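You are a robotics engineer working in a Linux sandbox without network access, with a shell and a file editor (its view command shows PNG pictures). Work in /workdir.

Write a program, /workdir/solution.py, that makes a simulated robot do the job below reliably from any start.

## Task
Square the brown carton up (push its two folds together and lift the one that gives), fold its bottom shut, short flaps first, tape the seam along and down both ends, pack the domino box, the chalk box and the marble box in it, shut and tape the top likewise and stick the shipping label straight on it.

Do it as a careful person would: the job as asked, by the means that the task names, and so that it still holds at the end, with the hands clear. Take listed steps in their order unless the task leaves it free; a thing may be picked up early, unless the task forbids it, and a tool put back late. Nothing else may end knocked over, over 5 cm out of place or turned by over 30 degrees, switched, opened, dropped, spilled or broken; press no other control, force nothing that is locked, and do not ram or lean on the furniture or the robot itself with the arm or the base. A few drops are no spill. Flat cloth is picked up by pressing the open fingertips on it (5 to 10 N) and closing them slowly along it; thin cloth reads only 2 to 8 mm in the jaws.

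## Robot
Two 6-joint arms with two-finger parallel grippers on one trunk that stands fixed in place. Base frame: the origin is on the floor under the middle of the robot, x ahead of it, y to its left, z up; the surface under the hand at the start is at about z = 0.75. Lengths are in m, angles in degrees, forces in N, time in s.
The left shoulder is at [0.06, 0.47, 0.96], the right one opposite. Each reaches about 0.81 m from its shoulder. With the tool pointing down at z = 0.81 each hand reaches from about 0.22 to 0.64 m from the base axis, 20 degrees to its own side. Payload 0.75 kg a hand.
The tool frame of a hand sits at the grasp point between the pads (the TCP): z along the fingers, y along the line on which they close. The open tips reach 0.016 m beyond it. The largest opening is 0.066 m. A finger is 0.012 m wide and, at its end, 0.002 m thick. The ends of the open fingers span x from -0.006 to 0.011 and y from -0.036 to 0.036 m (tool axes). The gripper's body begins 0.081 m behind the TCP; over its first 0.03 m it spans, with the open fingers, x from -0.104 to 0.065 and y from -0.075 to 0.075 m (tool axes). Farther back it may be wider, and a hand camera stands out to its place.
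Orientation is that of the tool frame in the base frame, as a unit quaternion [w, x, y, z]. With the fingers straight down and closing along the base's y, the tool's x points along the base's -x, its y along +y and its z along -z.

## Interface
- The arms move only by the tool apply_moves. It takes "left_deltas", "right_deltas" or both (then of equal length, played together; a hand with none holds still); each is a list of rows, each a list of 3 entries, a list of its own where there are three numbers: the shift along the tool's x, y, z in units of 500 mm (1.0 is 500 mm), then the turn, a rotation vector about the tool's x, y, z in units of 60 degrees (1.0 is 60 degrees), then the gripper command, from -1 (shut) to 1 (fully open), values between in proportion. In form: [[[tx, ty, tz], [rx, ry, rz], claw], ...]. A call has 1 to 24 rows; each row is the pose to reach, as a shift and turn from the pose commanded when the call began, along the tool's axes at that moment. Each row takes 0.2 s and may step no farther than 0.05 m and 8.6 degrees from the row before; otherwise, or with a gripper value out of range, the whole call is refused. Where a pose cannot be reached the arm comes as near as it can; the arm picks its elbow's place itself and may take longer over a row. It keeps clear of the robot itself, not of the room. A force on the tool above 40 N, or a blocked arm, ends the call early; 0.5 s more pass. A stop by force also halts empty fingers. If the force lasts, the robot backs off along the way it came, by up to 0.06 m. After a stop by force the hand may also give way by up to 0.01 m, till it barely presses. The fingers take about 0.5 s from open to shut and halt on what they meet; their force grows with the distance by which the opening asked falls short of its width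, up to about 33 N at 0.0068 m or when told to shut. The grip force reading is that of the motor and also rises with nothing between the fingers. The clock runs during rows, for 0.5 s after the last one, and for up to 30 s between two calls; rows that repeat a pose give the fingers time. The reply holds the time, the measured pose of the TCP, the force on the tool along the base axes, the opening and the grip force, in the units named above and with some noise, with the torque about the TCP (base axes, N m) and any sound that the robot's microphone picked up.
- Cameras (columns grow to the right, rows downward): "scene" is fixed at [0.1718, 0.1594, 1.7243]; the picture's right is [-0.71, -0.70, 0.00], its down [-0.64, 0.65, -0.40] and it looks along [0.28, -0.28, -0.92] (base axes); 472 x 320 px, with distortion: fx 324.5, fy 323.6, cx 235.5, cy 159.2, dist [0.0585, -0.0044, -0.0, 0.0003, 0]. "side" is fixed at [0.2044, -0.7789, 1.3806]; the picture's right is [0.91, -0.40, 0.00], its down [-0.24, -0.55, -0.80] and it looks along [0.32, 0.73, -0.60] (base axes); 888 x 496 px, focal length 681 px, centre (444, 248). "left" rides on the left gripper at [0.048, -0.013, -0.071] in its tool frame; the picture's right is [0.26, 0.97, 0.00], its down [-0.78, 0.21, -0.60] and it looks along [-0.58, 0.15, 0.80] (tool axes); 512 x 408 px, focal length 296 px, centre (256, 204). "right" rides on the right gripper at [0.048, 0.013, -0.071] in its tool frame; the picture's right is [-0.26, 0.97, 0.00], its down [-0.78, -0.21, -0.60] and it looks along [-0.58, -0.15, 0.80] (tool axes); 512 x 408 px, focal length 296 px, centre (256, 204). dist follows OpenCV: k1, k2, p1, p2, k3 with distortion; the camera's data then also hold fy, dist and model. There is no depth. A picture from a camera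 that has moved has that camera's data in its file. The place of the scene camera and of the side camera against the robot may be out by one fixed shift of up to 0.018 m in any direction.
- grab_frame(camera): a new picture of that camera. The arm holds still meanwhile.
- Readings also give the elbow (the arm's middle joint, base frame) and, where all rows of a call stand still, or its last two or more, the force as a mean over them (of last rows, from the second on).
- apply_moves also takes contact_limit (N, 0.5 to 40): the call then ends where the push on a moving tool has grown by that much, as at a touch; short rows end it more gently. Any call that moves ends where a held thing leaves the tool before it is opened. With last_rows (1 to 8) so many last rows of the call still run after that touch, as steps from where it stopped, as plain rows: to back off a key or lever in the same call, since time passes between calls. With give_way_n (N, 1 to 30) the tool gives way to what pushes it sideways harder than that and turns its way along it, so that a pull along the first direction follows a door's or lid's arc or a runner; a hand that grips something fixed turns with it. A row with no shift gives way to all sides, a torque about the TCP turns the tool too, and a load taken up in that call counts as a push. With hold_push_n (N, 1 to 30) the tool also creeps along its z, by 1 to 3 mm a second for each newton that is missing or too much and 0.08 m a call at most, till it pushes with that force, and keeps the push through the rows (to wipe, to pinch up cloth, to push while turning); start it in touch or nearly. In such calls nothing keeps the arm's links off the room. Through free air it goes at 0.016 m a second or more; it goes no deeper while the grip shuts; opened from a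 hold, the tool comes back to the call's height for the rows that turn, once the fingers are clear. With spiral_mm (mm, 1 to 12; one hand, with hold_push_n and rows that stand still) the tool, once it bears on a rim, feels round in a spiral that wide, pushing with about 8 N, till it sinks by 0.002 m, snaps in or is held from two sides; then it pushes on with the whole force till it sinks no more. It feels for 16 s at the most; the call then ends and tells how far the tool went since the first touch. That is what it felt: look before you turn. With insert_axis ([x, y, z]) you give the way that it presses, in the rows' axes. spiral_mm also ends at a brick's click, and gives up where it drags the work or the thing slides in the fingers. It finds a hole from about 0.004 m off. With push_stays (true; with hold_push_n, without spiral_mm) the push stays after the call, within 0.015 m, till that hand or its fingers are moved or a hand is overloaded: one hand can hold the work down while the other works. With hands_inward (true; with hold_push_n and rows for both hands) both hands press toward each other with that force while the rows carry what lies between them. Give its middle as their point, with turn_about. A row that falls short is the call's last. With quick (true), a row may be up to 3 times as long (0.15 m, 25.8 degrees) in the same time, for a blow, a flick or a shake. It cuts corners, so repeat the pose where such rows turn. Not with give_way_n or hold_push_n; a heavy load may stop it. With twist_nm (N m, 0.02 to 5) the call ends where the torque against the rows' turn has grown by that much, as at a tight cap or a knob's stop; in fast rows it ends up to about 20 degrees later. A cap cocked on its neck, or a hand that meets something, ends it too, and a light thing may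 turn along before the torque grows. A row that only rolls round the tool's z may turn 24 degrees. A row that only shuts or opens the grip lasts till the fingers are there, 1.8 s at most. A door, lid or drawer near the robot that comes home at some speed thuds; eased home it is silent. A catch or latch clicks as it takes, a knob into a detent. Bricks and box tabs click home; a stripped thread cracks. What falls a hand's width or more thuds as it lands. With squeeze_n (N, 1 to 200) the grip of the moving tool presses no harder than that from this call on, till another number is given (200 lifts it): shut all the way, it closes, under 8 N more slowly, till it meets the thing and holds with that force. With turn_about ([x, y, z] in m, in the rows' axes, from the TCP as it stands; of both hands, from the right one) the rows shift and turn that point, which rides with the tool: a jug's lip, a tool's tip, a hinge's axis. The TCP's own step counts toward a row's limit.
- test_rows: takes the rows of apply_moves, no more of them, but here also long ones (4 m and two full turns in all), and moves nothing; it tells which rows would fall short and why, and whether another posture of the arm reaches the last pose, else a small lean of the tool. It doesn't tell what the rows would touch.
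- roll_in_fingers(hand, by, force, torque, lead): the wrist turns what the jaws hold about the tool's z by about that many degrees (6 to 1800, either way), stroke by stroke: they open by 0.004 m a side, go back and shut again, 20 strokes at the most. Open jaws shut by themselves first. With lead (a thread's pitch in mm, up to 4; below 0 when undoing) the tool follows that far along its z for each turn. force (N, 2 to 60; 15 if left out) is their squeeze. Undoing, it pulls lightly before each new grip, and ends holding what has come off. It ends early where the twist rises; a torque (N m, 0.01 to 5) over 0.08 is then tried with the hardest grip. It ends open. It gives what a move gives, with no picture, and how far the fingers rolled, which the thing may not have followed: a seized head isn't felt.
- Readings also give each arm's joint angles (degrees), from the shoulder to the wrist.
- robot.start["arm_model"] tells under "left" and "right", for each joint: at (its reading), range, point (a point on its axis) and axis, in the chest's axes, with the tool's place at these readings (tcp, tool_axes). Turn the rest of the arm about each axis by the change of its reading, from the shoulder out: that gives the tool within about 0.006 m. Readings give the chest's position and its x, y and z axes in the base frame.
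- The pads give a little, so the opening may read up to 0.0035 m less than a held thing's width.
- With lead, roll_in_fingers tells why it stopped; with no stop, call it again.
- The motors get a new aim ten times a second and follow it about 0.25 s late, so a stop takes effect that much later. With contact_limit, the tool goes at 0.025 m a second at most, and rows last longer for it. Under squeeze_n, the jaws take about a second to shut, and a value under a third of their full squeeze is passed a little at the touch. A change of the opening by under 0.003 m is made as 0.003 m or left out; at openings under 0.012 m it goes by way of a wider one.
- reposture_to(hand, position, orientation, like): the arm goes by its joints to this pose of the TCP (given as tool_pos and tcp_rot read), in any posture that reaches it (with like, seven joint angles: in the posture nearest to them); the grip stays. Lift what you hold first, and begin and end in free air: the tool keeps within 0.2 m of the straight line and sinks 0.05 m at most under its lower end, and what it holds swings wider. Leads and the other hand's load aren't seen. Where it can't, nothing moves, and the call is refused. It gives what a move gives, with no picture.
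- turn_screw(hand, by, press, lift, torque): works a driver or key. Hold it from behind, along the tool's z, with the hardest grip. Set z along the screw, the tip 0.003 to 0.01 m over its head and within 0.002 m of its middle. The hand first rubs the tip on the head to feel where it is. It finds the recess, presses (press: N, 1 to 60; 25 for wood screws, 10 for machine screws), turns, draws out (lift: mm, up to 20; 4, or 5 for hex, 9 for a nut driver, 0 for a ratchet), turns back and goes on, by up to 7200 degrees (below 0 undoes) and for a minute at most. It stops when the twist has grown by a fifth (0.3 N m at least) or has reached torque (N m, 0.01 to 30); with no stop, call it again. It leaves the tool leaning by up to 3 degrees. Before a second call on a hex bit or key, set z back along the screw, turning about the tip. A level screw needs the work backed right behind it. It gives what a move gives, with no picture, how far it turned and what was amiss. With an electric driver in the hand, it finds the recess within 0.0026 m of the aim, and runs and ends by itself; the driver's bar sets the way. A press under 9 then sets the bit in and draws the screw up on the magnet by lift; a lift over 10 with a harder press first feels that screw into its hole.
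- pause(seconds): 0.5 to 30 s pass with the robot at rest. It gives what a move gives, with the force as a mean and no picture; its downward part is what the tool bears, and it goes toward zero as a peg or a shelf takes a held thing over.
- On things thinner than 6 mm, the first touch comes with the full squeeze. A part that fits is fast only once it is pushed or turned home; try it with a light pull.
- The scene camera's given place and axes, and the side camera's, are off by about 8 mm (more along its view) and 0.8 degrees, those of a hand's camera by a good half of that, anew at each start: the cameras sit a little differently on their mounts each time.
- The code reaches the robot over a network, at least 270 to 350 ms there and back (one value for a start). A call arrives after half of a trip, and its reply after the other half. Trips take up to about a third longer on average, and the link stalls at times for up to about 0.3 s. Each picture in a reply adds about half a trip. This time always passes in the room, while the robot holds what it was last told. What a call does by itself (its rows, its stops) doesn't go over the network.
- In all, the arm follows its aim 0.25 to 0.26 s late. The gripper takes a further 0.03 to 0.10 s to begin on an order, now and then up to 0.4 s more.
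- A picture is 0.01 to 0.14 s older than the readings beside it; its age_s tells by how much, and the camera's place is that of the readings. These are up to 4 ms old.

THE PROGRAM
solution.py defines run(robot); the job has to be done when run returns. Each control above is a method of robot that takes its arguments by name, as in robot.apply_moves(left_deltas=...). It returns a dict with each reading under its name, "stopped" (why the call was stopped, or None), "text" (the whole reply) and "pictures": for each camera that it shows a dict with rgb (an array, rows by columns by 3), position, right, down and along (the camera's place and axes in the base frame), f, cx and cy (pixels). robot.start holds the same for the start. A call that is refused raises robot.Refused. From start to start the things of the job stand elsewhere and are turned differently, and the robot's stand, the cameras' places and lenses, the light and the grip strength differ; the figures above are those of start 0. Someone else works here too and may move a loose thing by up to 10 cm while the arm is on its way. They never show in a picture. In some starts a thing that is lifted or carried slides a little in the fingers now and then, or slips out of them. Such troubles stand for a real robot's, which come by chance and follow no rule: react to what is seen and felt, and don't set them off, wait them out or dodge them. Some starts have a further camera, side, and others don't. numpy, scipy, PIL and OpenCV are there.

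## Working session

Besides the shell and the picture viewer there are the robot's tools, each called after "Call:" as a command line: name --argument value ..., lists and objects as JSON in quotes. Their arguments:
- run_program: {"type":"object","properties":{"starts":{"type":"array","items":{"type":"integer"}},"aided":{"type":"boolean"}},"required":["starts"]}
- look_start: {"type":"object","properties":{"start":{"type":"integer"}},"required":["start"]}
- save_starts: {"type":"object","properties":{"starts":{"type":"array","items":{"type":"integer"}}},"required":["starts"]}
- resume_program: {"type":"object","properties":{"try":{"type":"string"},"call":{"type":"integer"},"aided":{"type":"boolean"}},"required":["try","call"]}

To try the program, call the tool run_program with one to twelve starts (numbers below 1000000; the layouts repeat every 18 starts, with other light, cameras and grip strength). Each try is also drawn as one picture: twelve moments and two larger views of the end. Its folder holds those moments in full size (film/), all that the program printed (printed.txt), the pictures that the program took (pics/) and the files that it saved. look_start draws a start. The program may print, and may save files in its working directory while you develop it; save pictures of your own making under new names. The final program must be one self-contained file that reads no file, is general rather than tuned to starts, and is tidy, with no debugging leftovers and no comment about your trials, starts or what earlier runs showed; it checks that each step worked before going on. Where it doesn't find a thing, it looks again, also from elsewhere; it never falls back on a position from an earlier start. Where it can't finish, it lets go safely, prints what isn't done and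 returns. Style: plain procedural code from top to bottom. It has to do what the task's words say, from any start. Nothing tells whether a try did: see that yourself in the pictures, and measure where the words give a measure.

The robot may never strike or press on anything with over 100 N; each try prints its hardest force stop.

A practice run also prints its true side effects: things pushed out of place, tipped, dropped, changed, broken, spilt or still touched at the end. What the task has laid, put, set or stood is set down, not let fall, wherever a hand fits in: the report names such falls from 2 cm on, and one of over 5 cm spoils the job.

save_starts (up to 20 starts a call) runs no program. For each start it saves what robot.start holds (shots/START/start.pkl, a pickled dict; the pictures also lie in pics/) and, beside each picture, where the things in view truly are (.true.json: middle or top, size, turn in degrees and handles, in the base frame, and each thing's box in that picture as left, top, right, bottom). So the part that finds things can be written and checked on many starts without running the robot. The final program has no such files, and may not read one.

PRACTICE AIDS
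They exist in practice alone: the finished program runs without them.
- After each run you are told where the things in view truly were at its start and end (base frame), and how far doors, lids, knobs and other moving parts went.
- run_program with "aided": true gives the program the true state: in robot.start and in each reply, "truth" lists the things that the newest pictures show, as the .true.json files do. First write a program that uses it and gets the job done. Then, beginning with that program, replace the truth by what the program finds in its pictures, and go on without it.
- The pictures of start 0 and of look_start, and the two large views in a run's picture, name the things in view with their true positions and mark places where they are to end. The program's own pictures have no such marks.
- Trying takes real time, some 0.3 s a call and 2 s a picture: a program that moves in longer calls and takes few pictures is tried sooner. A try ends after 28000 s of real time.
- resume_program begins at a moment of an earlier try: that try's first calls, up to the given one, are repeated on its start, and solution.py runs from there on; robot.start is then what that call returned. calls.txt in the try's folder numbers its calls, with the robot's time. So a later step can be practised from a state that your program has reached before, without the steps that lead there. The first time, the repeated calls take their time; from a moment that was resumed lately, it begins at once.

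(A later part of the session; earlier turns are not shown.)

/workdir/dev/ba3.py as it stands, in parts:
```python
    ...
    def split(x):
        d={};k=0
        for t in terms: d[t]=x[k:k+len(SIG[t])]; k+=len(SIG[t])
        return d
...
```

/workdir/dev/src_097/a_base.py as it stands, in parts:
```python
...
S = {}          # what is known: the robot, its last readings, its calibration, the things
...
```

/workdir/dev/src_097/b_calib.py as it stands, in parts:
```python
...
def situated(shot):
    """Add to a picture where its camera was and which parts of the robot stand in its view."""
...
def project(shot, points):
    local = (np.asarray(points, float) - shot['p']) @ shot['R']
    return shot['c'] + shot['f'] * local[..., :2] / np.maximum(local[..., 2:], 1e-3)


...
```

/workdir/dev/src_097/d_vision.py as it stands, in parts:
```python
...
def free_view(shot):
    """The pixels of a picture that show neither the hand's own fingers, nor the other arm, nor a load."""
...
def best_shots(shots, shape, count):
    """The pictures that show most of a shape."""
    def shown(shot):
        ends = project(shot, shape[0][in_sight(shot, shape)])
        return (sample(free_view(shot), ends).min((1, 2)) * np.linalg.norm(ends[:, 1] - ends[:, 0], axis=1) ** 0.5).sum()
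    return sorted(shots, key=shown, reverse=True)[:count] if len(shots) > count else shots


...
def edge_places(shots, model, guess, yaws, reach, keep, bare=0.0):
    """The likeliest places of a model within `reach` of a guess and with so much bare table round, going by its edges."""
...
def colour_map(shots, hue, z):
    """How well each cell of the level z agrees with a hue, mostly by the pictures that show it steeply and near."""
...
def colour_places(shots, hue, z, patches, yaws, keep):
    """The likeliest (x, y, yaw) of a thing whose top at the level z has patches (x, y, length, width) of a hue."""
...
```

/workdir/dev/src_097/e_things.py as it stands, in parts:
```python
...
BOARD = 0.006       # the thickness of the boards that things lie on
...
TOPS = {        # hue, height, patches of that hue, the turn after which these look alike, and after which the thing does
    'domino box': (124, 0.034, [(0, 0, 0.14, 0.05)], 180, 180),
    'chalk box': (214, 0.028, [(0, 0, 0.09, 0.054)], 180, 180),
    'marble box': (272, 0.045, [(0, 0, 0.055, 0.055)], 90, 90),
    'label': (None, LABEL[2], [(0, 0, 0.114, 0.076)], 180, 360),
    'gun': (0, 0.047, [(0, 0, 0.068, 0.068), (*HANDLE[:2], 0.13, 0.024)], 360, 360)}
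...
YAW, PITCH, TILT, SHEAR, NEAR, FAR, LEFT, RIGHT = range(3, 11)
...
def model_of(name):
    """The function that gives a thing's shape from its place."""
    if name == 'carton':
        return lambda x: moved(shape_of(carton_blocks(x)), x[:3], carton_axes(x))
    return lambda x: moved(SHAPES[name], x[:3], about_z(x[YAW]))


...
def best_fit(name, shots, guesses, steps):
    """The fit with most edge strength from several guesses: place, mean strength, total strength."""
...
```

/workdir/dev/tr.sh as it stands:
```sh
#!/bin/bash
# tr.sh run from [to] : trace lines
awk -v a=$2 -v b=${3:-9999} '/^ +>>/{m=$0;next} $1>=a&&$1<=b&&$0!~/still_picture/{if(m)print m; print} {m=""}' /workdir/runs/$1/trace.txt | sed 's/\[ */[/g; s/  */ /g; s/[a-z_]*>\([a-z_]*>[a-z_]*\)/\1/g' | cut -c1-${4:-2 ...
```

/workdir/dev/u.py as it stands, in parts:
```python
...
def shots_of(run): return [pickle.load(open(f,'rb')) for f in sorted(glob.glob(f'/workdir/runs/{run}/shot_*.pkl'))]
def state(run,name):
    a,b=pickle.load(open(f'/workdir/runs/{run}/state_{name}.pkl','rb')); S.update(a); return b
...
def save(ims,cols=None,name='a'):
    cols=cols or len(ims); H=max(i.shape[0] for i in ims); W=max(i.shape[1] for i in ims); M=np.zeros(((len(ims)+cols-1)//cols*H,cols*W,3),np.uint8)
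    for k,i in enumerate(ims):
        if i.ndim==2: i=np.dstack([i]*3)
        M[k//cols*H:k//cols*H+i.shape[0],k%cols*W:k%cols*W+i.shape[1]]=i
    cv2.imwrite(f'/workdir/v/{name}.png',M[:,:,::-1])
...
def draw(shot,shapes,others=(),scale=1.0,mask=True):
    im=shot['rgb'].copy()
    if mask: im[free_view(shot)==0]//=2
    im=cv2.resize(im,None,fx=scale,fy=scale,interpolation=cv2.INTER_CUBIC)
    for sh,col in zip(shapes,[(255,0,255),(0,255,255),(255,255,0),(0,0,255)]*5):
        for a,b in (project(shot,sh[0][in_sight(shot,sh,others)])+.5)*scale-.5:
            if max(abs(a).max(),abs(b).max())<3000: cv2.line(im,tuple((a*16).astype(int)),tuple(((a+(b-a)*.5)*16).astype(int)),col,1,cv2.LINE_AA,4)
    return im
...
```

```bash
cd /workdir; cat dev/u.py; cat dev/full.py; cat dev/whole_tail.py; cat dev/dbg.py; cat dev/sm.sh dev/tg.sh dev/lg.sh
```

```text
import os,sys
for f in sorted(os.listdir('/workdir/src')):
    if f.endswith('.py') and f[0]!='z': exec(open('/workdir/src/'+f).read())
import pickle,glob
np.set_printoptions(precision=4, suppress=True, linewidth=170)
def A(*v): return np.array(v,float)
def shots_of(run): return [pickle.load(open(f,'rb')) for f in sorted(glob.glob(f'/workdir/runs/{run}/shot_*.pkl'))]
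def state(run,name):
    a,b=pickle.load(open(f'/workdir/runs/{run}/state_{name}.pkl','rb')); S.update(a); return b
def rect(s,O,a,b,na,nb,res):
    i,j=np.meshgrid(np.arange(na),np.arange(nb)); m=project(s,O+i[...,None]*res*a+j[...,None]*res*b).astype(np.float32)
    return cv2.remap(s['rgb'],m[...,0],m[...,1],cv2.INTER_CUBIC)
def save(ims,cols=None,name='a'):
    cols=cols or len(ims); H=max(i.shape[0] for i in ims); W=max(i.shape[1] for i in ims); M=np.zeros(((len(ims)+cols-1)//cols*H,cols*W,3),np.uint8)
    for k,i in enumerate(ims):
        if i.ndim==2: i=np.dstack([i]*3)
        M[k//cols*H:k//cols*H+i.shape[0],k%cols*W:k%cols*W+i.shape[1]]=i
    cv2.imwrite(f'/workdir/v/{name}.png',M[:,:,::-1])
import json
def layout(k):
    T={}
    for f in sorted(glob.glob(f'/workdir/shots/{k}/pics/*.true.json')):
        for t in json.load(open(f))['things']: T.setdefault(t['name'],t)
    return T
def draw(shot,shapes,others=(),scale=1.0,mask=True):
    im=shot['rgb'].copy()
    if mask: im[free_view(shot)==0]//=2
    im=cv2.resize(im,None,fx=scale,fy=scale,interpolation=cv2.INTER_CUBIC)
    for sh,col in zip(shapes,[(255,0,255),(0,255,255),(255,255,0),(0,0,255)]*5):
        for a,b in (project(shot,sh[0][in_sight(shot,sh,others)])+.5)*scale-.5:
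            if max(abs(a).max(),abs(b).max())<3000: cv2.line(im,tuple((a*16).astype(int)),tuple(((a+(b-a)*.5)*16).astype(int)),col,1,cv2.LINE_AA,4)
    return im
def finger_masks(s):
    p,R=s['tool']; f=FINGER+[0,s['gap']/2,0]; return [p+f@R.T,p+(f*[1,-1,1])@R.T]

def logged(name,text=lambda r,*a:''):
    f=globals()[name]
    def g(*a,**k):
        r=f(*a,**k)
        try: t=text(r,*a)
        except Exception as e: t=repr(e)
        if t is not None: open('log.txt','a').write('%d %s %s\n'%(DBG['n'],name,t))
        return r
    globals()[name]=g
def cstate(*a): return '%s %s %s'%(np.round(S['things']['carton'][:3]*1000).astype(int),np.round(S['things']['carton'][3:11]).astype(int),ctext())
def marked(name):
    def t(*a):
        k=DBG.setdefault('count',{}); k[name]=k.get(name,0)+1
        if 'DRY' not in globals(): mark('%s%d'%(name,k[name]))
        return cstate()
    logged(name,t)
def lab(*a):
    l=DBG['now'].get('shipping label'); m,t,w=seam(); c=ctruth()
    if c: m=c[0]+c[1]@A(-.075*cosd(c[2]),0,.075*sind(c[2])+.0015)
    return l and (np.round(A(t,w,Z)@(l['centre']-m)*1000),l['yaw'],l['tilt'],l['foot_top_z'],ctext()[:30])
for n in 'survey square_up stand_on_flaps fold_short_flaps fold_long_flaps take_gun put_gun_back close_end turn_over pack stand_carton'.split(): marked(n)
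logged('see_gun',lambda *a:'%s piv %.1f %s'%(np.round(S['right']['point']*1000,1),np.degrees(np.arcsin(S['right']['held'][1][2,0])),gtext()))
logged('start_tape',lambda r:'%s %s'%(r,gtext())); logged('tape_shown',lambda r,*a:np.round(r*100).astype(int).tolist() if np.isfinite(r).all() else np.round(r,2))
logged('taped',lambda r:r); logged('open_carton',cstate); logged('folds_give',lambda r,x,plan,most:(r,plan[1],most)); logged('overbend',cstate); logged('see_label',lambda r,*a:(r,lab()))
logged('still_there',lambda r,*a:None if r else a[0]); logged('set_box',lambda r,*a:a[:2])
def stages(first=0):
    for name,step in STEPS[first:]:
        globals()[step.__name__]()
    for h in HANDS: park(h)
    print('DONE')
logged('drag_clear',lambda r,n:(S['things'][n],DBG['now'].get(n,{}).get('centre')))
logged('slide_flat',lambda r,g:'%s %s'%(np.round(g[:4],3),cstate()))
logged('roll_tape',lambda r,a,b,p:'%s %s %s %s'%(np.round(A(*b[:2])*1000),r is not None and round(norm(r),1),S['heard'],gtext()))
def _wrap(step):
    def g():
        try: globals()[step.__name__]()
        except Exception as e:
            print('FAILED',repr(e),[(x.name,x.lineno) for x in traceback.extract_tb(e.__traceback__) if x.name!='g'],DBG['n']); mark('failed'); raise
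    return g
STEPS=[(n,_wrap(s)) for n,s in STEPS]
DBG['quiet']=True


# ---- dev only
import pickle, os, time, traceback
np.set_printoptions(precision=4, suppress=True, linewidth=170)
DBG={'n':0,'T':{},'now':{},'quiet':False}
START=int(os.getcwd().split('start')[-1]) if 'start' in os.getcwd() else -1
def A(*v): return np.array(v,float)
_call=call; _picture=picture
def call(name,**kw):
    r=_call(name,**kw); DBG['n']+=1
    if r.get('truth'):
        DBG['now']={t['name']:t for t in r['truth']}; DBG['T'].update(DBG['now'])
    if 'time' in r:
        extra=[l for l in r['text'].split('\n') if not l.startswith(('time','left_','right_','chest','left joints','right joints','stops so far'))]
        if extra and not DBG['quiet']: print('   >>',DBG['n'],[e[:150] for e in extra])
        with open('trace.txt','a') as f:
            where='>'.join(x.name for x in traceback.extract_stack()[:-1] if x.filename.endswith('solution.py') and x.name not in('run','stages','move','swing_joints','play','follow','<module>','call'))
            if extra: f.write('      >> %s %s\n'%([e[:200] for e in extra],[np.round(joints(h)).astype(int).tolist() for h in HANDS]))
            f.write('%d t=%.0f %s %s | %s\n'%(DBG['n'],r['time'],where,' '.join('%s %s e%s F%s g%.1f'%(h[0].upper(),np.round(pose(h)[0]*1000).astype(int),np.round((pose(h)[0]-aim(h)[0])*1000).astype(int),np.round(r[h+'_wrist_force']).astype(int),gap(h)*1000) for h in HANDS if h+'_deltas' in kw),ctext()+gtext()))
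    return r
def picture(hand):
    s=_picture(hand); s['n']=DBG['n']; pickle.dump(dict(s,truth=DBG.get('now'),things=dict(S['things'])),open('shot_%03d.pkl'%DBG['n'],'wb')); return s
def mark(name):
    open('marks.txt','a').write('%s %d t %.0f cpu %.0f\n'%(name,DBG['n'],S['read']['time'],time.process_time())); pickle.dump(({k:v for k,v in S.items() if k!='robot'},DBG),open(f'state_{name}.pkl','wb'))
def resume(robot,run,name):
    a,b=pickle.load(open(f'/workdir/runs/{run}/state_{name}.pkl','rb')); S.update(heard=''); S.update(a); DBG.update(b); S['robot']=robot; patch_view()
def ctruth(T=None):
    """front wall centre, axes (u,v,w), theta, flaps from whatever truth parts are listed"""
    T=T or DBG['now']; P={n[13:]:t for n,t in T.items() if n.startswith('brown carton ') and 'pivot' in t}
    w=[P[n]['now'] for n in('left wall','right wall') if n in P]+[180-P[n]['now'] for n in('back wall',) if n in P]
    t=w[0] if w else DBG.get('theta',90); DBG['theta']=t
    e=A(-cosd(t),0,sind(t)); n=A(sind(t),0,cosd(t)); a=A(.11,0,.0015); b=A(-.11,0,.0015); U,V=X,Y
    M={'left wall':(a+.15*e,-V),'right wall':(b,-V),'back wall':(b+.15*e,-V)}
    for end,s in(('bottom',-1),('top',1)):
        M[f'front {end} flap']=(s*.0505*V,-s*U); M[f'back {end} flap']=(b+.15*e+A(.11,0,.00175)+s*.0505*V,s*U)
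        M[f'left {end} flap']=(a+.075*e+n*.00175+s*.047*V,-s*e); M[f'right {end} flap']=(b+.075*e-n*.00175+s*.047*V,s*e)
    ks=[k for k in P if k in M]
    if len(ks)<2: return None
    F=A(1,-1,1); m=np.array([M[k][0]*F for k in ks]); d=np.array([P[k]['pivot'] for k in ks])
    H=(d-d.mean(0)).T@(m-m.mean(0))+0.01*sum(np.outer(P[k]['axis'],M[k][1]*F) for k in ks)
    Uu,_,Vt=np.linalg.svd(H); R=Uu@np.diag([1,1,np.linalg.det(Uu@Vt)])@Vt
    return d.mean(0)-R@m.mean(0),R*F,t,{''.join(x[0] if x not in('back','bottom') else x[:2] for x in k.split()[:2]):P[k]['now'] for k in ks if 'flap' in k}
def ctext(T=None):
    c=ctruth(T)
    if c is None: return ''
    O,R,t,f=c; mid=O+R@A(-.075*cosd(t),0,.075*sind(t)+.0015)
    return 'C%s y%.1f up%s th%.0f %s'%(np.round(mid*1000).astype(int),wrap(yaw_of(R[:,0] if abs(R[2,0])<.7 else R[:,2]),180),np.round(np.degrees(np.arcsin(R[2]))).astype(int),t,' '.join('%s=%.0f'%kv for kv in sorted(f.items()) if abs(kv[1])>2))
def side():
    if "side" in DBG.get("cams",()): call("grab_frame",camera="side")
def scene(): call('grab_frame',camera='scene')
def gtruth():
    g=DBG['now'].get('red tape gun')
    if not g: return None
    p,R=pose('right'); d=unit(np.array(g['centre'])-g['handles'][0]); z=unit(R[:,2]-d*(d@R[:,2])); a=turn(z*10.3)@d; b=np.cross(-z,a)
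    return np.array(g['centre'])+a*.037+b*.009+z*.029,np.column_stack([a,b,-z])
def gtext():
    g=gtruth()
    if 'gun' in S['things'] or g is None or 'carton' not in S['things']: return ''
    p,R=pose('right'); r=g[0]+g[1]@ROLLER; m,t,w=seam(); c=ctruth()
    if c: m=c[0]+c[1]@A(-.075*cosd(c[2]),0,.075*sind(c[2])+.0015)
    return ' G piv%.0f inp%.0f tool%s carton%s'%(np.degrees(np.arcsin(g[1][:,0]@R[:,2])),np.degrees(np.arcsin(g[1][:,0]@R[:,1])),np.round(R.T@(r-p)*1000).astype(int),np.round(A(t,w,Z)@(r-m)*1000).astype(int))
def rep(tag):
    print(tag,DBG['n'],np.round(S['things']['carton'][:3]*1000),np.round(S['things']['carton'][3:11]),ctext()); mark(tag)
def rep(tag):
    print(tag,DBG['n'],np.round(S['things']['carton'][:3]*1000),np.round(S['things']['carton'][3:11]),ctext()); mark(tag)
def guarded(f):
    try: f()
    except Failed as e: print('FAILED',e,[(x.name,x.lineno) for x in traceback.extract_tb(e.__traceback__)][1:]); mark('failed')

def patch_view():
    for h in HANDS:
        if 'view' not in S[h]:
            s=situated(dict(rgb=np.zeros((408,512,3),np.uint8),f=296.0,c=A(255.5,203.5),hand=h,q=PARKED[h],other=PARKED[h],gap=.066))
            S[h]['view']=dict(f=s['f'],c=s['c'],free=free_view(dict(s,masks=s['masks'][:2])))
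#!/bin/bash
# sm.sh NNN : one summary per start
for r in /workdir/runs/$1_start*; do echo "== $(basename $r) $(tail -1 $r/printed.txt | cut -c1-60)"
grep -E 'roll_tape|taped|open_carton|overbend|folds_give|still_there|drag|slide_flat|see_label' $r/log.txt | python -c "
import sys,re
o=[]
for l in sys.stdin:
    w=l.split(); n=w[1]
    if n=='roll_tape':
        m=re.search(r'inp(-?\d+).*carton\[([^]]*)\]',l); o.append(('!' if 'False' in l else '')+('(%s|%s)'%(','.join(m.group(2).split()),m.group(1)) if m else '?'))
    elif n in('open_carton','overbend','slide_flat'):
        m=re.search(r' th(\d+)',l); o.append(n[:4]+(m.group(1) if m else ''))
    elif n=='folds_give': o.append('pop' if 'True' in l else 'NOPOP')
    elif n=='taped': o.append('OK;' if 'True' in l else 'UNTAPED;')
    elif n=='see_label': o.append('label'+re.sub(r' +','',l[l.rfind('array(')+6:l.find('C[')])[:32])
    else: o.append(w[0]+':'+' '.join(w[1:3]))
print(' '.join(o))"
done
#!/bin/bash
# tg.sh run from to : short gun trace
awk -v a=$2 -v b=${3:-9999} '/^ +>>/{m=$0;next} $1>=a&&$1<=b&&$0!~/still_picture/{h=""; if(m){h=m; sub(/\] \[\[.*/,"",h); sub(/^ *>> \[/,"",h)} print $0, h} {m=""}' /workdir/runs/$1/trace.txt | sed -E 's/\[ */[/g; s/  */ /g; s/ t=[0-9]+ [a-z_>]*>([a-z_]+) / \1 /; s/\| C\[([^]]*)\] y([-0-9.]+).* G /| \1 y\2 /; s/heard: //' | cut -c1-${4:-190}
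#!/bin/bash
# lg.sh RUN [pattern] [width]: short log
grep -E "${2:-.}" /workdir/runs/$1/log.txt | sed -E 's/ (babo|fbo|lbo|rbo)=(89|90|91)//g; s/up\[[^]]*\] //; s/ +/ /g; s/\[ /[/g; s/heard: //g' | cut -c1-${3:-150}
```

```bash
cd /workdir; ls runs/098_start41/ | head -60; cat runs/098_start41/printed.txt; cat > dev/q20.py <<'E'
exec(open('/workdir/dev/u.py').read())
state('098_start41','failed')
sh=shots_of('098_start41')
print(S['things'], S['table'])
T={}
for s in sh:
    if s['truth']: T.update(s['truth'])
print({k:v for k,v in T['shipping label'].items() if k in('centre','yaw','foot_top_z')})
c=np.array(T['shipping label']['centre'])
ims=[]
for s in sh:
    s=situated(s) if s['n']<70 else s
    px=project(s,c)
    if 20<px[0]<490 and 20<px[1]<390 and (c-s['p'])@s['R'][:,2]>0:
        x,y=px.astype(int); hsv=cv2.cvtColor(s['rgb'].astype(np.float32)/255,cv2.COLOR_RGB2HSV)
        print(s['n'],s['hand'],px.round(),np.percentile(hsv[y-8:y+8,x-8:x+8].reshape(-1,3),[25,75],axis=0).round(2).tolist(), free_view(s)[y,x])
        ims.append(s['rgb'])
save([cv2.resize(i,None,fx=.7,fy=.7) for i in ims[:9]],3)
E
python dev/q20.py
```

```text
calls.txt
film
film.png
marks.txt
pics
printed.txt
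shot_005.pkl
shot_006.pkl
shot_009.pkl
shot_010.pkl
shot_013.pkl
shot_014.pkl
shot_017.pkl
shot_018.pkl
shot_021.pkl
shot_022.pkl
shot_025.pkl
shot_026.pkl
shot_029.pkl
shot_030.pkl
shot_033.pkl
shot_034.pkl
shot_037.pkl
shot_038.pkl
shot_041.pkl
shot_044.pkl
shot_047.pkl
shot_050.pkl
shot_053.pkl
shot_056.pkl
shot_059.pkl
shot_062.pkl
shot_065.pkl
shot_068.pkl
solution.py
state_failed.pkl
trace.txt
FAILED Failed('the label was not found') [('survey', 1106), ('find', 1078)] 68
Not done: finding the things; squaring the carton up; shutting and taping the bottom; packing the boxes; shutting and taping the top; sticking the label on. Reason: the label was not found.
{'domino box': array([ 0.4234,  0.0726,  0.757 , 93.6305]), 'chalk box': array([  0.5159,   0.0584,   0.7575, 100.7618]), 'marble box': array([ 0.5077,  0.168 ,  0.7578, 14.6793]), 'gun': array([  0.5609,  -0.6342,   0.7558, 367.9042]), 'stand': array([ 0.7503, -0.3151,  0.7513,  5.0525]), 'carton': array([  0.5255,  -0.2356,   0.7573, 120.4859,   0.    ,  90.    ,   2.    ,   0.    ,   0.    ,   0.    ,   0.    ,   0.    ,   0.    ,   0.    ,   0.    ])} 0.7512535598056431
{'centre': [0.645, 0.093, 0.831], 'yaw': -84.0, 'foot_top_z': [0.83, 0.832]}
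5 left [168. 310.] [[0.0, 0.0, 1.0], [120.0, 0.0, 1.0]] 1
9 left [ 94. 174.] [[23.33, 0.33, 0.21], [26.67, 0.35, 0.22]] 0
14 right [401. 231.] [[0.0, 0.0, 1.0], [60.0, 0.01, 1.0]] 0
17 left [ 30. 174.] [[28.0, 0.25, 0.23], [31.76, 0.28, 0.24]] 0
22 right [140. 288.] [[22.03, 0.09, 0.15], [28.24, 0.47, 0.21]] 0
25 left [156. 137.] [[0.0, 0.0, 1.0], [180.0, 0.0, 1.0]] 1
26 right [ 78. 316.] [[0.0, 0.0, 1.0], [60.0, 0.0, 1.0]] 0
30 right [ 75. 362.] [[27.12, 0.15, 0.27], [32.73, 0.17, 0.33]] 0
34 right [393. 158.] [[28.5, 0.49, 0.32], [30.0, 0.51, 0.33]] 0
37 left [444. 262.] [[18.0, 0.22, 0.16], [25.0, 0.25, 0.16]] 0
53 left [380. 287.] [[20.0, 0.05, 0.23], [28.24, 0.29, 0.29]] 0
```

View /workdir/v/a.png

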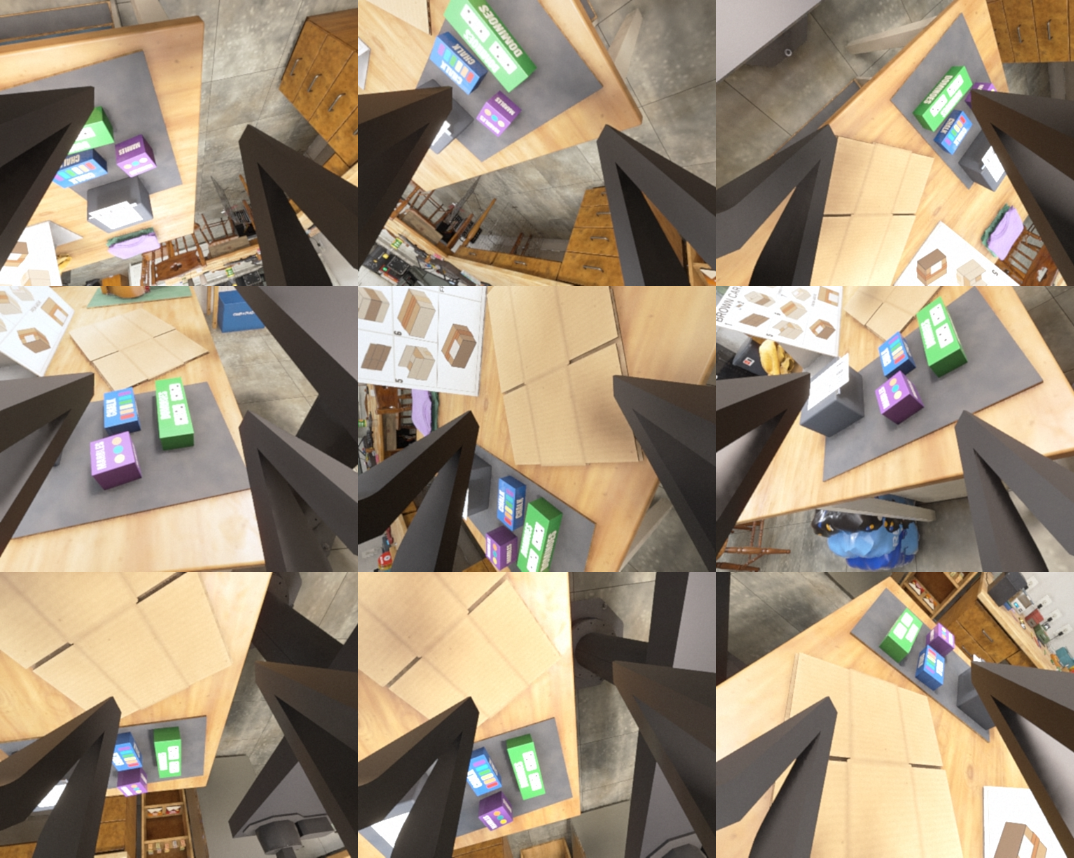

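```bash
cd /workdir; cat > dev/q21.py <<'E'
exec(open('/workdir/dev/u.py').read())
state('098_start41','failed')
sh=[situated({k:v for k,v in s.items() if k!='free'}) for s in shots_of('098_start41')][:18]
name='label'
hue, top, patches, alike, same = TOPS[name]
z=S['table']+BOARD
print(colour_places(sh,hue,z+top,patches,range(0,180,10),5))
m=colour_map(sh,None,z+top)
model=model_of(name)
for g in ([.645,.093,z,-84],[.645,.093,z,96]):
    print(best_fit(name,sh,[np.array(g)],[0.001, 0.001, 0.0005, 0.8]))
x=best_fit(name,sh,[np.array([.645,.093,z,-84])],[0.001, 0.001, 0.0005, 0.8])[0]
ims=[draw(s,[model(x)],scale=1) for s in sh if s['n'] in(5,25)]
save([cv2.resize((m*255).astype(np.uint8),None,fx=1.3,fy=1.3)]+ims,3)
E
python dev/q21.py; python - <<'E'
import json,glob
for k in range(18):
    T={}
    for f in sorted(glob.glob(f'/workdir/shots/{k}/pics/*.true.json')):
        for t in json.load(open(f))['things']: T.setdefault(t['name'],t)
    print(k,[(n.split()[0][:4]+n.split()[1][:3],[round(v,2) for v in T[n]['centre'][:2]],round(T[n].get('yaw',0))) for n in T if n in('shipping label','red tape gun') or 'box' in n])
E
```

```text
[(np.float64(0.6200000000000004), np.float64(-0.7859999999999999), 110), (np.float64(0.6480000000000005), np.float64(0.10200000000000087), 10), (np.float64(0.14400000000000004), np.float64(-0.15399999999999936), 110), (np.float64(0.3600000000000002), np.float64(0.3500000000000011), 20), (np.float64(0.23200000000000012), np.float64(-0.4539999999999996), 70)]
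(array([  0.6433,   0.1017,   0.7524, -82.833 ]), 1.0762561666751784, 82.01945641081485)
(array([ 0.6622,  0.0803,  0.7572, 95.8009]), 1.0988204491476439, 68.6243389625038)
0 [('domibox', [0.32, 0.15], -97), ('chalbox', [0.41, 0.12], -90), ('marbbox', [0.42, 0.23], -86), ('shiplab', [0.54, 0.14], -94)]
1 [('domibox', [0.27, 0.25], -98), ('chalbox', [0.36, 0.21], -91), ('marbbox', [0.38, 0.32], -87), ('shiplab', [0.49, 0.23], -95)]
2 [('domibox', [0.32, 0.13], -94), ('chalbox', [0.41, 0.1], -87), ('marbbox', [0.41, 0.21], -83), ('shiplab', [0.53, 0.12], -91)]
3 [('domibox', [0.39, 0.18], -86), ('chalbox', [0.48, 0.16], -79), ('marbbox', [0.48, 0.27], -75), ('shiplab', [0.61, 0.2], -83)]
4 [('domibox', [0.4, 0.13], -86), ('chalbox', [0.49, 0.12], -79), ('marbbox', [0.49, 0.23], -75), ('shiplab', [0.61, 0.16], -83)]
5 [('domibox', [0.43, 0.07], -87), ('chalbox', [0.52, 0.06], -80), ('marbbox', [0.52, 0.16], -76), ('shiplab', [0.65, 0.09], -84)]
6 [('domibox', [0.58, 0.37], 103), ('chalbox', [0.49, 0.37], 110), ('marbbox', [0.51, 0.26], 114), ('shiplab', [0.38, 0.31], 106)]
7 [('domibox', [0.35, 0.15], -93), ('chalbox', [0.44, 0.13], -86), ('marbbox', [0.44, 0.24], -82), ('shiplab', [0.56, 0.15], -90)]
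8 [('domibox', [0.37, 0.24], -92), ('chalbox', [0.46, 0.22], -85), ('marbbox', [0.46, 0.33], -81), ('shiplab', [0.58, 0.25], -89)]
9 [('domibox', [0.25, 0.15], -93), ('chalbox', [0.34, 0.13], -86), ('marbbox', [0.34, 0.24], -82), ('shiplab', [0.46, 0.15], -90)]
10 [('domibox', [0.37, 0.18], -87), ('chalbox', [0.46, 0.16], -80), ('marbbox', [0.45, 0.27], -76), ('shiplab', [0.58, 0.2], -84)]
11 [('domibox', [0.38, 0.09], -93), ('chalbox', [0.47, 0.06], -86), ('marbbox', [0.47, 0.17], -82), ('shiplab', [0.59, 0.09], -90)]
12 [('domibox', [0.38, 0.13], -85), ('chalbox', [0.47, 0.12], -78), ('marbbox', [0.46, 0.23], -74), ('shiplab', [0.59, 0.16], -82)]
13 [('domibox', [0.32, 0.08], -92), ('chalbox', [0.41, 0.06], -85), ('marbbox', [0.41, 0.17], -81), ('shiplab', [0.53, 0.09], -89)]
14 [('domibox', [0.32, 0.13], -87), ('chalbox', [0.42, 0.11], -80), ('marbbox', [0.41, 0.22], -76), ('shiplab', [0.54, 0.15], -84)]
15 [('domibox', [0.3, 0.22], -93), ('chalbox', [0.39, 0.19], -86), ('marbbox', [0.4, 0.3], -82), ('shiplab', [0.52, 0.22], -90)]
16 [('domibox', [0.34, 0.16], -93), ('chalbox', [0.43, 0.14], -86), ('marbbox', [0.43, 0.25], -82), ('shiplab', [0.55, 0.16], -90)]
17 [('domibox', [0.25, 0.07], -89), ('chalbox', [0.34, 0.05], -82), ('marbbox', [0.34, 0.16], -78), ('shiplab', [0.47, 0.08], -86)]
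```

View /workdir/v/a.png

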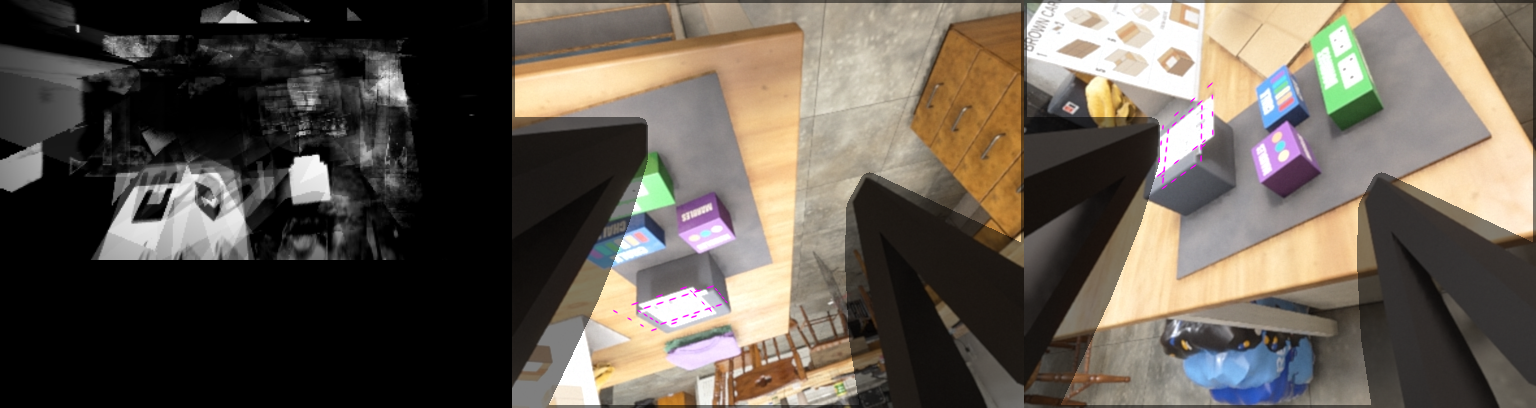

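```bash
cd /workdir; cat > dev/q21.py <<'E'
exec(open('/workdir/dev/u.py').read())
state('098_start41','failed')
sh=[situated({k:v for k,v in s.items() if k!='free'}) for s in shots_of('098_start41')][:18]
name='label'
hue, top, patches, alike, same = TOPS[name]
z=S['table']+BOARD
model=model_of(name)
for x, y, yaw in colour_places(sh, hue, z + top, patches, range(0, alike, 10), 3):
    for guess in np.array([[x, y, z, yaw + more] for more in range(0, same, alike)]):
        g=edge_places(best_shots(sh, model(guess), 4), model, guess, guess[YAW] + np.arange(-24, 25, 4), 0.008, 2)
        print(guess,best_fit(name,sh,g,[0.001, 0.001, 0.0005, 0.8]))
x=best_fit(name,sh,[np.array([.645,.093,z,6])],[0.001, 0.001, 0.0005, 0.8]);print(x);x=x[0]
ims=[draw(s,[model(x)],scale=1) for s in best_shots(sh,model(x),6)]
save(ims,3)
E
python dev/q21.py
```

```text
[  0.62    -0.786    0.7573 110.    ] (array([  0.6278,  -0.7701,   0.7539, 113.5801]), 0.5705009697517277, 13.18628616668072)
[  0.62    -0.786    0.7573 290.    ] (array([  0.6302,  -0.7739,   0.754 , 295.3583]), 0.8729847815516381, 17.636300325476462)
[ 0.648   0.102   0.7573 10.    ] (array([0.6329, 0.0977, 0.7584, 5.8892]), 1.6696496716025406, 108.38713540864116)
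[  0.648    0.102    0.7573 190.    ] (array([  0.631 ,   0.0994,   0.7597, 186.514 ]), 1.423547749360714, 103.72724203572658)
[  0.144   -0.154    0.7573 110.    ] (array([ 0.1331, -0.1549,  0.7612, 90.9416]), 0.6056258425988177, 52.46746793594522)
[  0.144   -0.154    0.7573 290.    ] (array([  0.1322,  -0.1411,   0.7594, 270.085 ]), 0.5969875271215219, 51.928884163572604)
(array([0.6348, 0.0966, 0.7573, 5.8856]), 1.727719846976882, 111.41692130067966)
```

View /workdir/v/a.png

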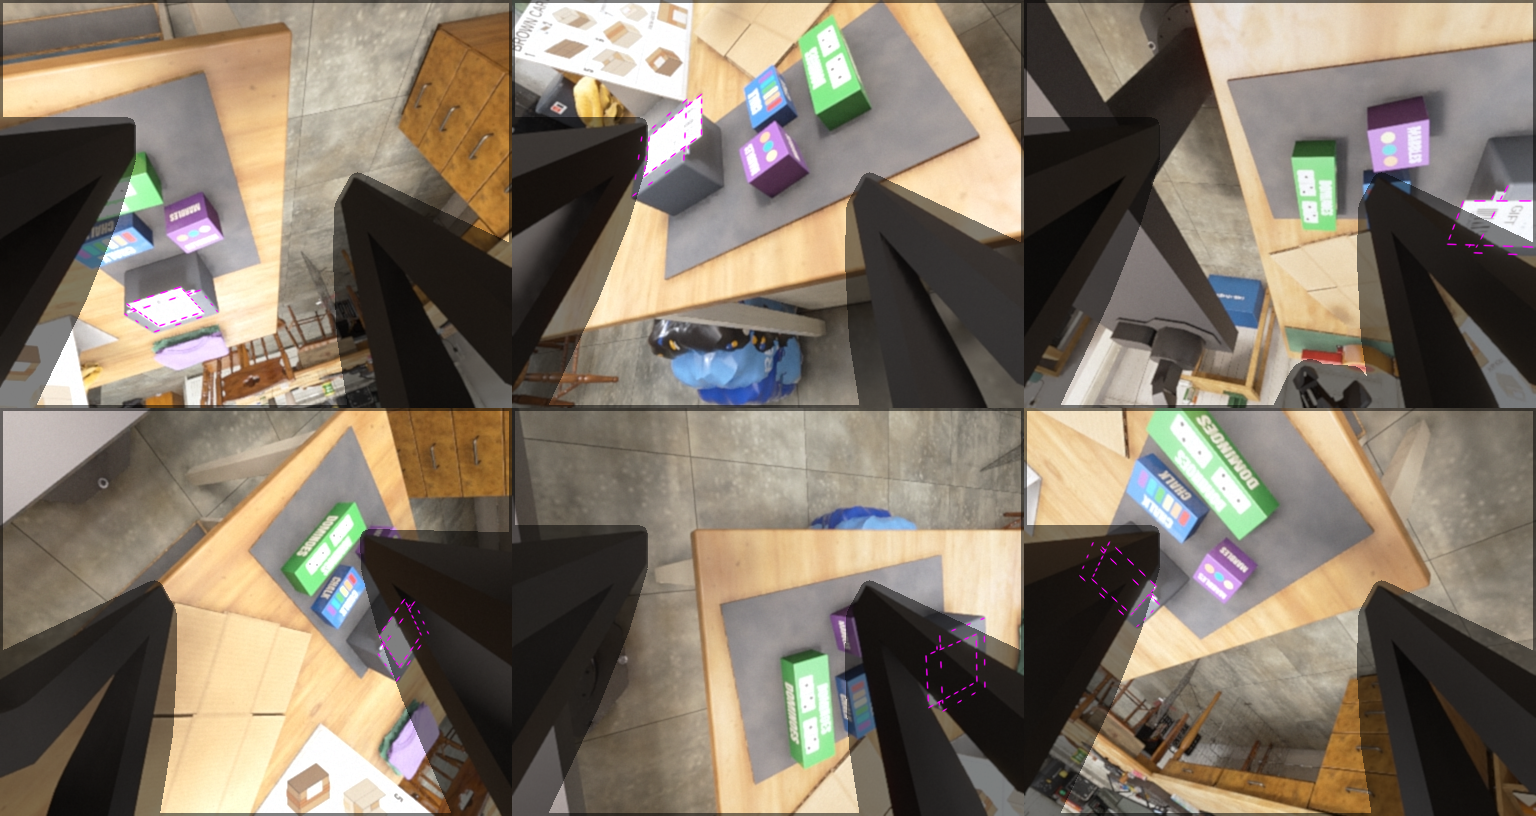

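```bash
cd /workdir; cat > dev/q22.py <<'E'
exec(open('/workdir/dev/u.py').read())
last=None
for s in shots_of('098_start42'):
    t=(s['truth'] or {}).get('shipping label')
    if t:
        cur=(t['centre'],t['yaw'],t.get('tilt'))
        if cur!=last: print(s['n'],cur)
        last=cur; n=s['n']
        print(n,end=' ')
E
python dev/q22.py; cat runs/098_start42/marks.txt; bash dev/tr.sh 098_start42 285 336 170
```

```text
5 ([0.375, 0.312, 0.831], 106.0, 0)
5 6 9 10 13 14 17 18 21 22 25 26 29 30 33 34 37 38 42 44 67 70 75 79 81 93 96 100 105 107 117 120 165 169 181 188 223 226 229 232 249 253 258 260 269 272 281 284 287 300 308 318 320 323 335 ([0.363, 0.305, 0.831], 86.0, 0)
335 342 352 354 357 369 376 386 388 391 394 397 399 408 411 457 461 473 480 515 518 521 524 527 530 533 survey1 38 t 51 cpu 21
square_up1 100 t 226 cpu 39
stand_carton1 120 t 273 cpu 42
stand_on_flaps1 120 t 273 cpu 42
fold_short_flaps1 128 t 297 cpu 43
fold_long_flaps1 162 t 368 cpu 43
take_gun1 178 t 413 cpu 45
put_gun_back1 220 t 516 cpu 47
close_end1 232 t 541 cpu 50
stand_carton2 272 t 626 cpu 57
turn_over1 272 t 626 cpu 57
pack1 394 t 877 cpu 74
stand_carton3 411 t 905 cpu 77
fold_short_flaps2 419 t 929 cpu 78
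fold_long_flaps2 454 t 1002 cpu 78
take_gun2 470 t 1045 cpu 80
put_gun_back2 512 t 1149 cpu 82
close_end2 524 t 1173 cpu 84
failed 533 t 1188 cpu 86
285 t=664 fill>gpack>hand_overpick_box>reach_for>travel L [581 377 862] e[0 0 0] F[1 1 2] g65.8 | C[389 -263 802] y1.6 up[0 90 0] th88 bat=-30 fbo=90 ft=-33
288 t=667 fill>gpack>hand_over>pick_box L [580 378 822] e[0 1 0] F[1 0 3] g65.8 | C[389 -263 802] y1.6 up[0 90 0] th88 bat=-30 fbo=90 ft=-33
289 t=669 fill>gpack>hand_over>pick_box L [580 378 792] e[0 1 0] F[3 0 2] g65.8 | C[389 -263 802] y1.6 up[0 90 0] th88 bat=-30 fbo=90 ft=-33
290 t=671 fill>gpack>hand_overpick_box>set_grip L [580 377 792] e[0 0 -1] F[-2 1 2] g49.2 | C[389 -263 802] y1.6 up[0 90 0] th88 bat=-30 fbo=90 ft=-33
291 t=677 fill>gpack>hand_overpick_box>carry L [383 85 859] e[68 103 -3] F[-6 7 -3] g49.2 | C[388 -263 802] y1.6 up[0 90 0] th88 babo=90 bat=-30 ft=-33
292 t=679 fill>gpack>hand_overpick_box>carry L [314 -17 857] e[-1 1 -4] F[-6 11 -2] g49.2 | C[388 -263 802] y1.6 up[0 90 0] th88 babo=90 bat=-30 ft=-33 lbo=90 rbo=90
293 t=680 fill>gpack>hand_overg>set_box L [313 -17 859] e[-2 1 -3] F[-2 3 -4] g49.2 | C[388 -263 802] y1.6 up[0 90 0] th88 babo=90 bat=-30 ft=-33 lbo=90 rbo=90
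294 t=683 fill>gpack>hand_overg>set_box L [314 -18 785] e[-1 0 -1] F[3 -1 6] g49.2 | C[388 -263 802] y1.6 up[0 90 0] th88 babo=90 bat=-30 fbo=90 ft=-33 lbo=90 rbo=90
295 t=685 fill>gpack>hand_overg>set_box>set_grip L [313 -17 784] e[-2 1 -2] F[-1 2 -2] g61.4 | C[388 -263 802] y1.6 up[0 90 0] th88 babo=90 bat=-30 fbo=90 ft=-33 lbo=90 r
296 t=686 fill>gpack>hand_overg>set_box L [315 -19 864] e[0 -1 3] F[-1 -1 -4] g61.4 | C[388 -263 802] y1.6 up[0 90 0] th88 babo=90 bat=-30 ft=-33 lbo=90 rbo=90
297 t=690 fill>gpack>stowpick_box>reach_formake_room>park>travel L [279 367 1006] e[1 -1 0] F[4 -2 2] g61.4 | C[389 -263 802] y1.6 up[0 90 0] th88 bat=-30 fbo=90 ft=-33
298 t=694 fill>gpack>stowpick_box>reach_for>travel R [314 -19 856] e[-1 -1 0] F[-5 -7 2] g66.0 | C[388 -263 802] y1.6 up[0 90 0] th88 babo=90 bat=-30 fbo=90 lbo=90 rbo=90
301 t=697 fill>gpack>stow>pick_box R [314 -17 816] e[0 1 0] F[2 2 2] g66.0 | C[388 -263 802] y1.6 up[0 90 0] th88 babo=90 bat=-30 fbo=90 ft=-33 lbo=90
302 t=699 fill>gpack>stow>pick_box R [314 -17 787] e[0 1 1] F[2 1 3] g66.0 | C[388 -263 802] y1.6 up[0 90 0] th88 babo=90 bat=-30 fbo=90 ft=-33 lbo=90
303 t=701 fill>gpack>stowpick_box>set_grip R [314 -17 785] e[-1 1 -1] F[2 4 8] g49.2 | C[388 -263 802] y1.6 up[0 90 0] th88 babo=90 bat=-30 fbo=90 ft=-33 lbo=90
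304 t=707 fill>gpack>stowpick_box>carry R [379 -258 980] e[1 0 -2] F[7 5 -1] g49.2 | C[388 -263 802] y1.6 up[0 90 0] th88 babo=90 bat=-30 fbo=90 ft=-33 lbo=90
305 t=708 fill>gpack>stowpick_box>carry R [379 -258 980] e[1 0 -3] F[8 6 -1] g49.2 | C[388 -263 802] y1.6 up[0 90 0] th88 babo=90 bat=-30 fbo=90 ft=-33 lbo=90
306 t=711 fill>gpack>stowsee_carton>look>travel L [284 -51 1024] e[-1 0 0] F[-4 5 0] g66.0 | C[388 -263 802] y1.6 up[0 90 0] th88 babo=90 bat=-30 fbo=90 ft=-33 lbo=90
309 t=714 fill>gpack>stowg>set_box R [379 -259 980] e[0 -1 -2] F[6 3 -2] g49.2 | C[389 -263 802] y1.6 up[0 90 0] th88 babo=90 bat=-30 fbo=90 ft=-33 rbo=90
310 t=717 fill>gpack>stowg>set_box R [380 -258 868] e[1 0 0] F[2 1 1] g49.2 | C[388 -263 802] y1.6 up[0 90 0] th88 babo=90 bat=-30 fbo=90 ft=-33 lbo=90 rbo=90
311 t=719 fill>gpack>stowg>set_box R [366 -259 856] e[0 0 -2] F[7 4 -4] g49.2 | C[388 -263 802] y1.6 up[0 90 0] th88 babo=90 bat=-30 fbo=90 ft=-33 lbo=90 rbo=90
312 t=721 fill>gpack>stowg>set_box R [366 -258 793] e[0 1 0] F[2 1 2] g49.2 | C[389 -263 802] y1.6 up[0 90 0] th88 babo=90 bat=-30 fbo=90 ft=-33 lbo=90 rbo=90
313 t=723 fill>gpack>stowg>set_box>set_grip R [366 -257 793] e[0 2 -1] F[2 2 0] g61.4 | C[389 -263 802] y1.6 up[0 90 0] th88 babo=90 bat=-30 fbo=90 ft=-33 lbo=90 rbo=90
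314 t=725 fill>gpack>stowg>set_box R [365 -259 857] e[-1 -1 -1] F[-1 -1 -5] g61.4 | C[388 -263 802] y1.6 up[0 90 0] th88 babo=90 bat=-30 fbo=90 ft=-33 lbo=90 rbo=90
315 t=726 fill>gpack>stowg>set_box R [378 -259 868] e[0 -1 1] F[-6 -3 -1] g61.4 | C[388 -263 802] y1.6 up[0 90 0] th88 babo=90 bat=-30 fbo=90 ft=-33 lbo=90 rbo=90
316 t=728 fill>gpack>stowg>set_box R [378 -260 982] e[-1 -2 -1] F[-1 0 -4] g61.4 | C[389 -263 802] y1.6 up[0 90 0] th88 babo=90 bat=-30 fbo=90 ft=-33 rbo=90
321 t=740 fill>gpack>hand_overpick_box>reach_for>travel L [486 378 859] e[0 -1 1] F[1 0 3] g66.0 | C[388 -263 802] y1.6 up[0 90 0] th88 bat=-30 ft=-33 rbo=90
324 t=743 fill>gpack>hand_over>pick_box L [486 380 818] e[0 0 1] F[0 0 2] g66.0 | C[388 -263 802] y1.6 up[0 90 0] th88 babo=90 bat=-30 fbo=90 ft=-33 rbo=90
325 t=745 fill>gpack>hand_over>pick_box L [487 380 788] e[1 0 1] F[1 0 3] g66.0 | C[388 -263 802] y1.6 up[0 90 0] th88 babo=90 bat=-30 fbo=90 ft=-33 rbo=90
326 t=747 fill>gpack>hand_overpick_box>set_grip L [486 380 786] e[0 1 -1] F[-2 0 1] g53.6 | C[388 -263 802] y1.6 up[0 90 0] th88 babo=90 bat=-30 fbo=90 ft=-33 rbo=90
327 t=752 fill>gpack>hand_overpick_box>carry L [315 -28 854] e[-1 1 -1] F[-4 10 -1] g54.5 | C[388 -263 802] y1.6 up[0 90 0] th88 babo=90 bat=-30 fbo=90 ft=-33 lbo=90 rbo=
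328 t=753 fill>gpack>hand_overg>set_box L [316 -28 853] e[-1 1 -2] F[-5 11 -2] g54.5 | C[388 -263 802] y1.6 up[0 90 0] th88 babo=90 bat=-30 fbo=90 ft=-33 lbo=90 rbo=90
329 t=756 fill>gpack>hand_overg>set_box L [317 -29 781] e[0 0 1] F[2 0 5] g54.3 | C[388 -263 802] y1.6 up[0 90 0] th88 babo=90 bat=-30 fbo=90 ft=-33 lbo=90 rbo=90
330 t=758 fill>gpack>hand_overg>set_box>set_grip L [316 -29 777] e[-1 0 -3] F[2 -4 0] g65.3 | C[388 -263 802] y1.6 up[0 90 0] th88 babo=90 bat=-30 fbo=90 ft=-33 lbo=90 rb
331 t=759 fill>gpack>hand_overg>set_box L [316 -30 858] e[-1 -1 3] F[-1 1 -3] g65.3 | C[388 -263 802] y1.6 up[0 90 0] th88 babo=90 bat=-30 fbo=90 ft=-33 lbo=90 rbo=90
332 t=763 fill>gpack>stowpick_box>reach_formake_room>park>travel L [279 368 1006] e[1 0 0] F[5 -2 1] g65.3 | C[388 -263 802] y1.6 up[0 90 0] th88 babo=90 bat=-30 fbo=90 f
333 t=766 fill>gpack>stowpick_box>reach_for>travel R [316 -29 850] e[-1 0 0] F[-5 -9 0] g66.0 | C[388 -263 802] y1.6 up[0 90 0] th88 babo=90 bat=-30 fbo=90 lbo=90 rbo=90
336 t=769 fill>gpack>stow>pick_box R [317 -27 811] e[0 1 1] F[1 3 2] g66.0 | C[388 -263 802] y1.6 up[0 90 0] th88 babo=90 bat=-30 fbo=90 ft=-33 lbo=90
```

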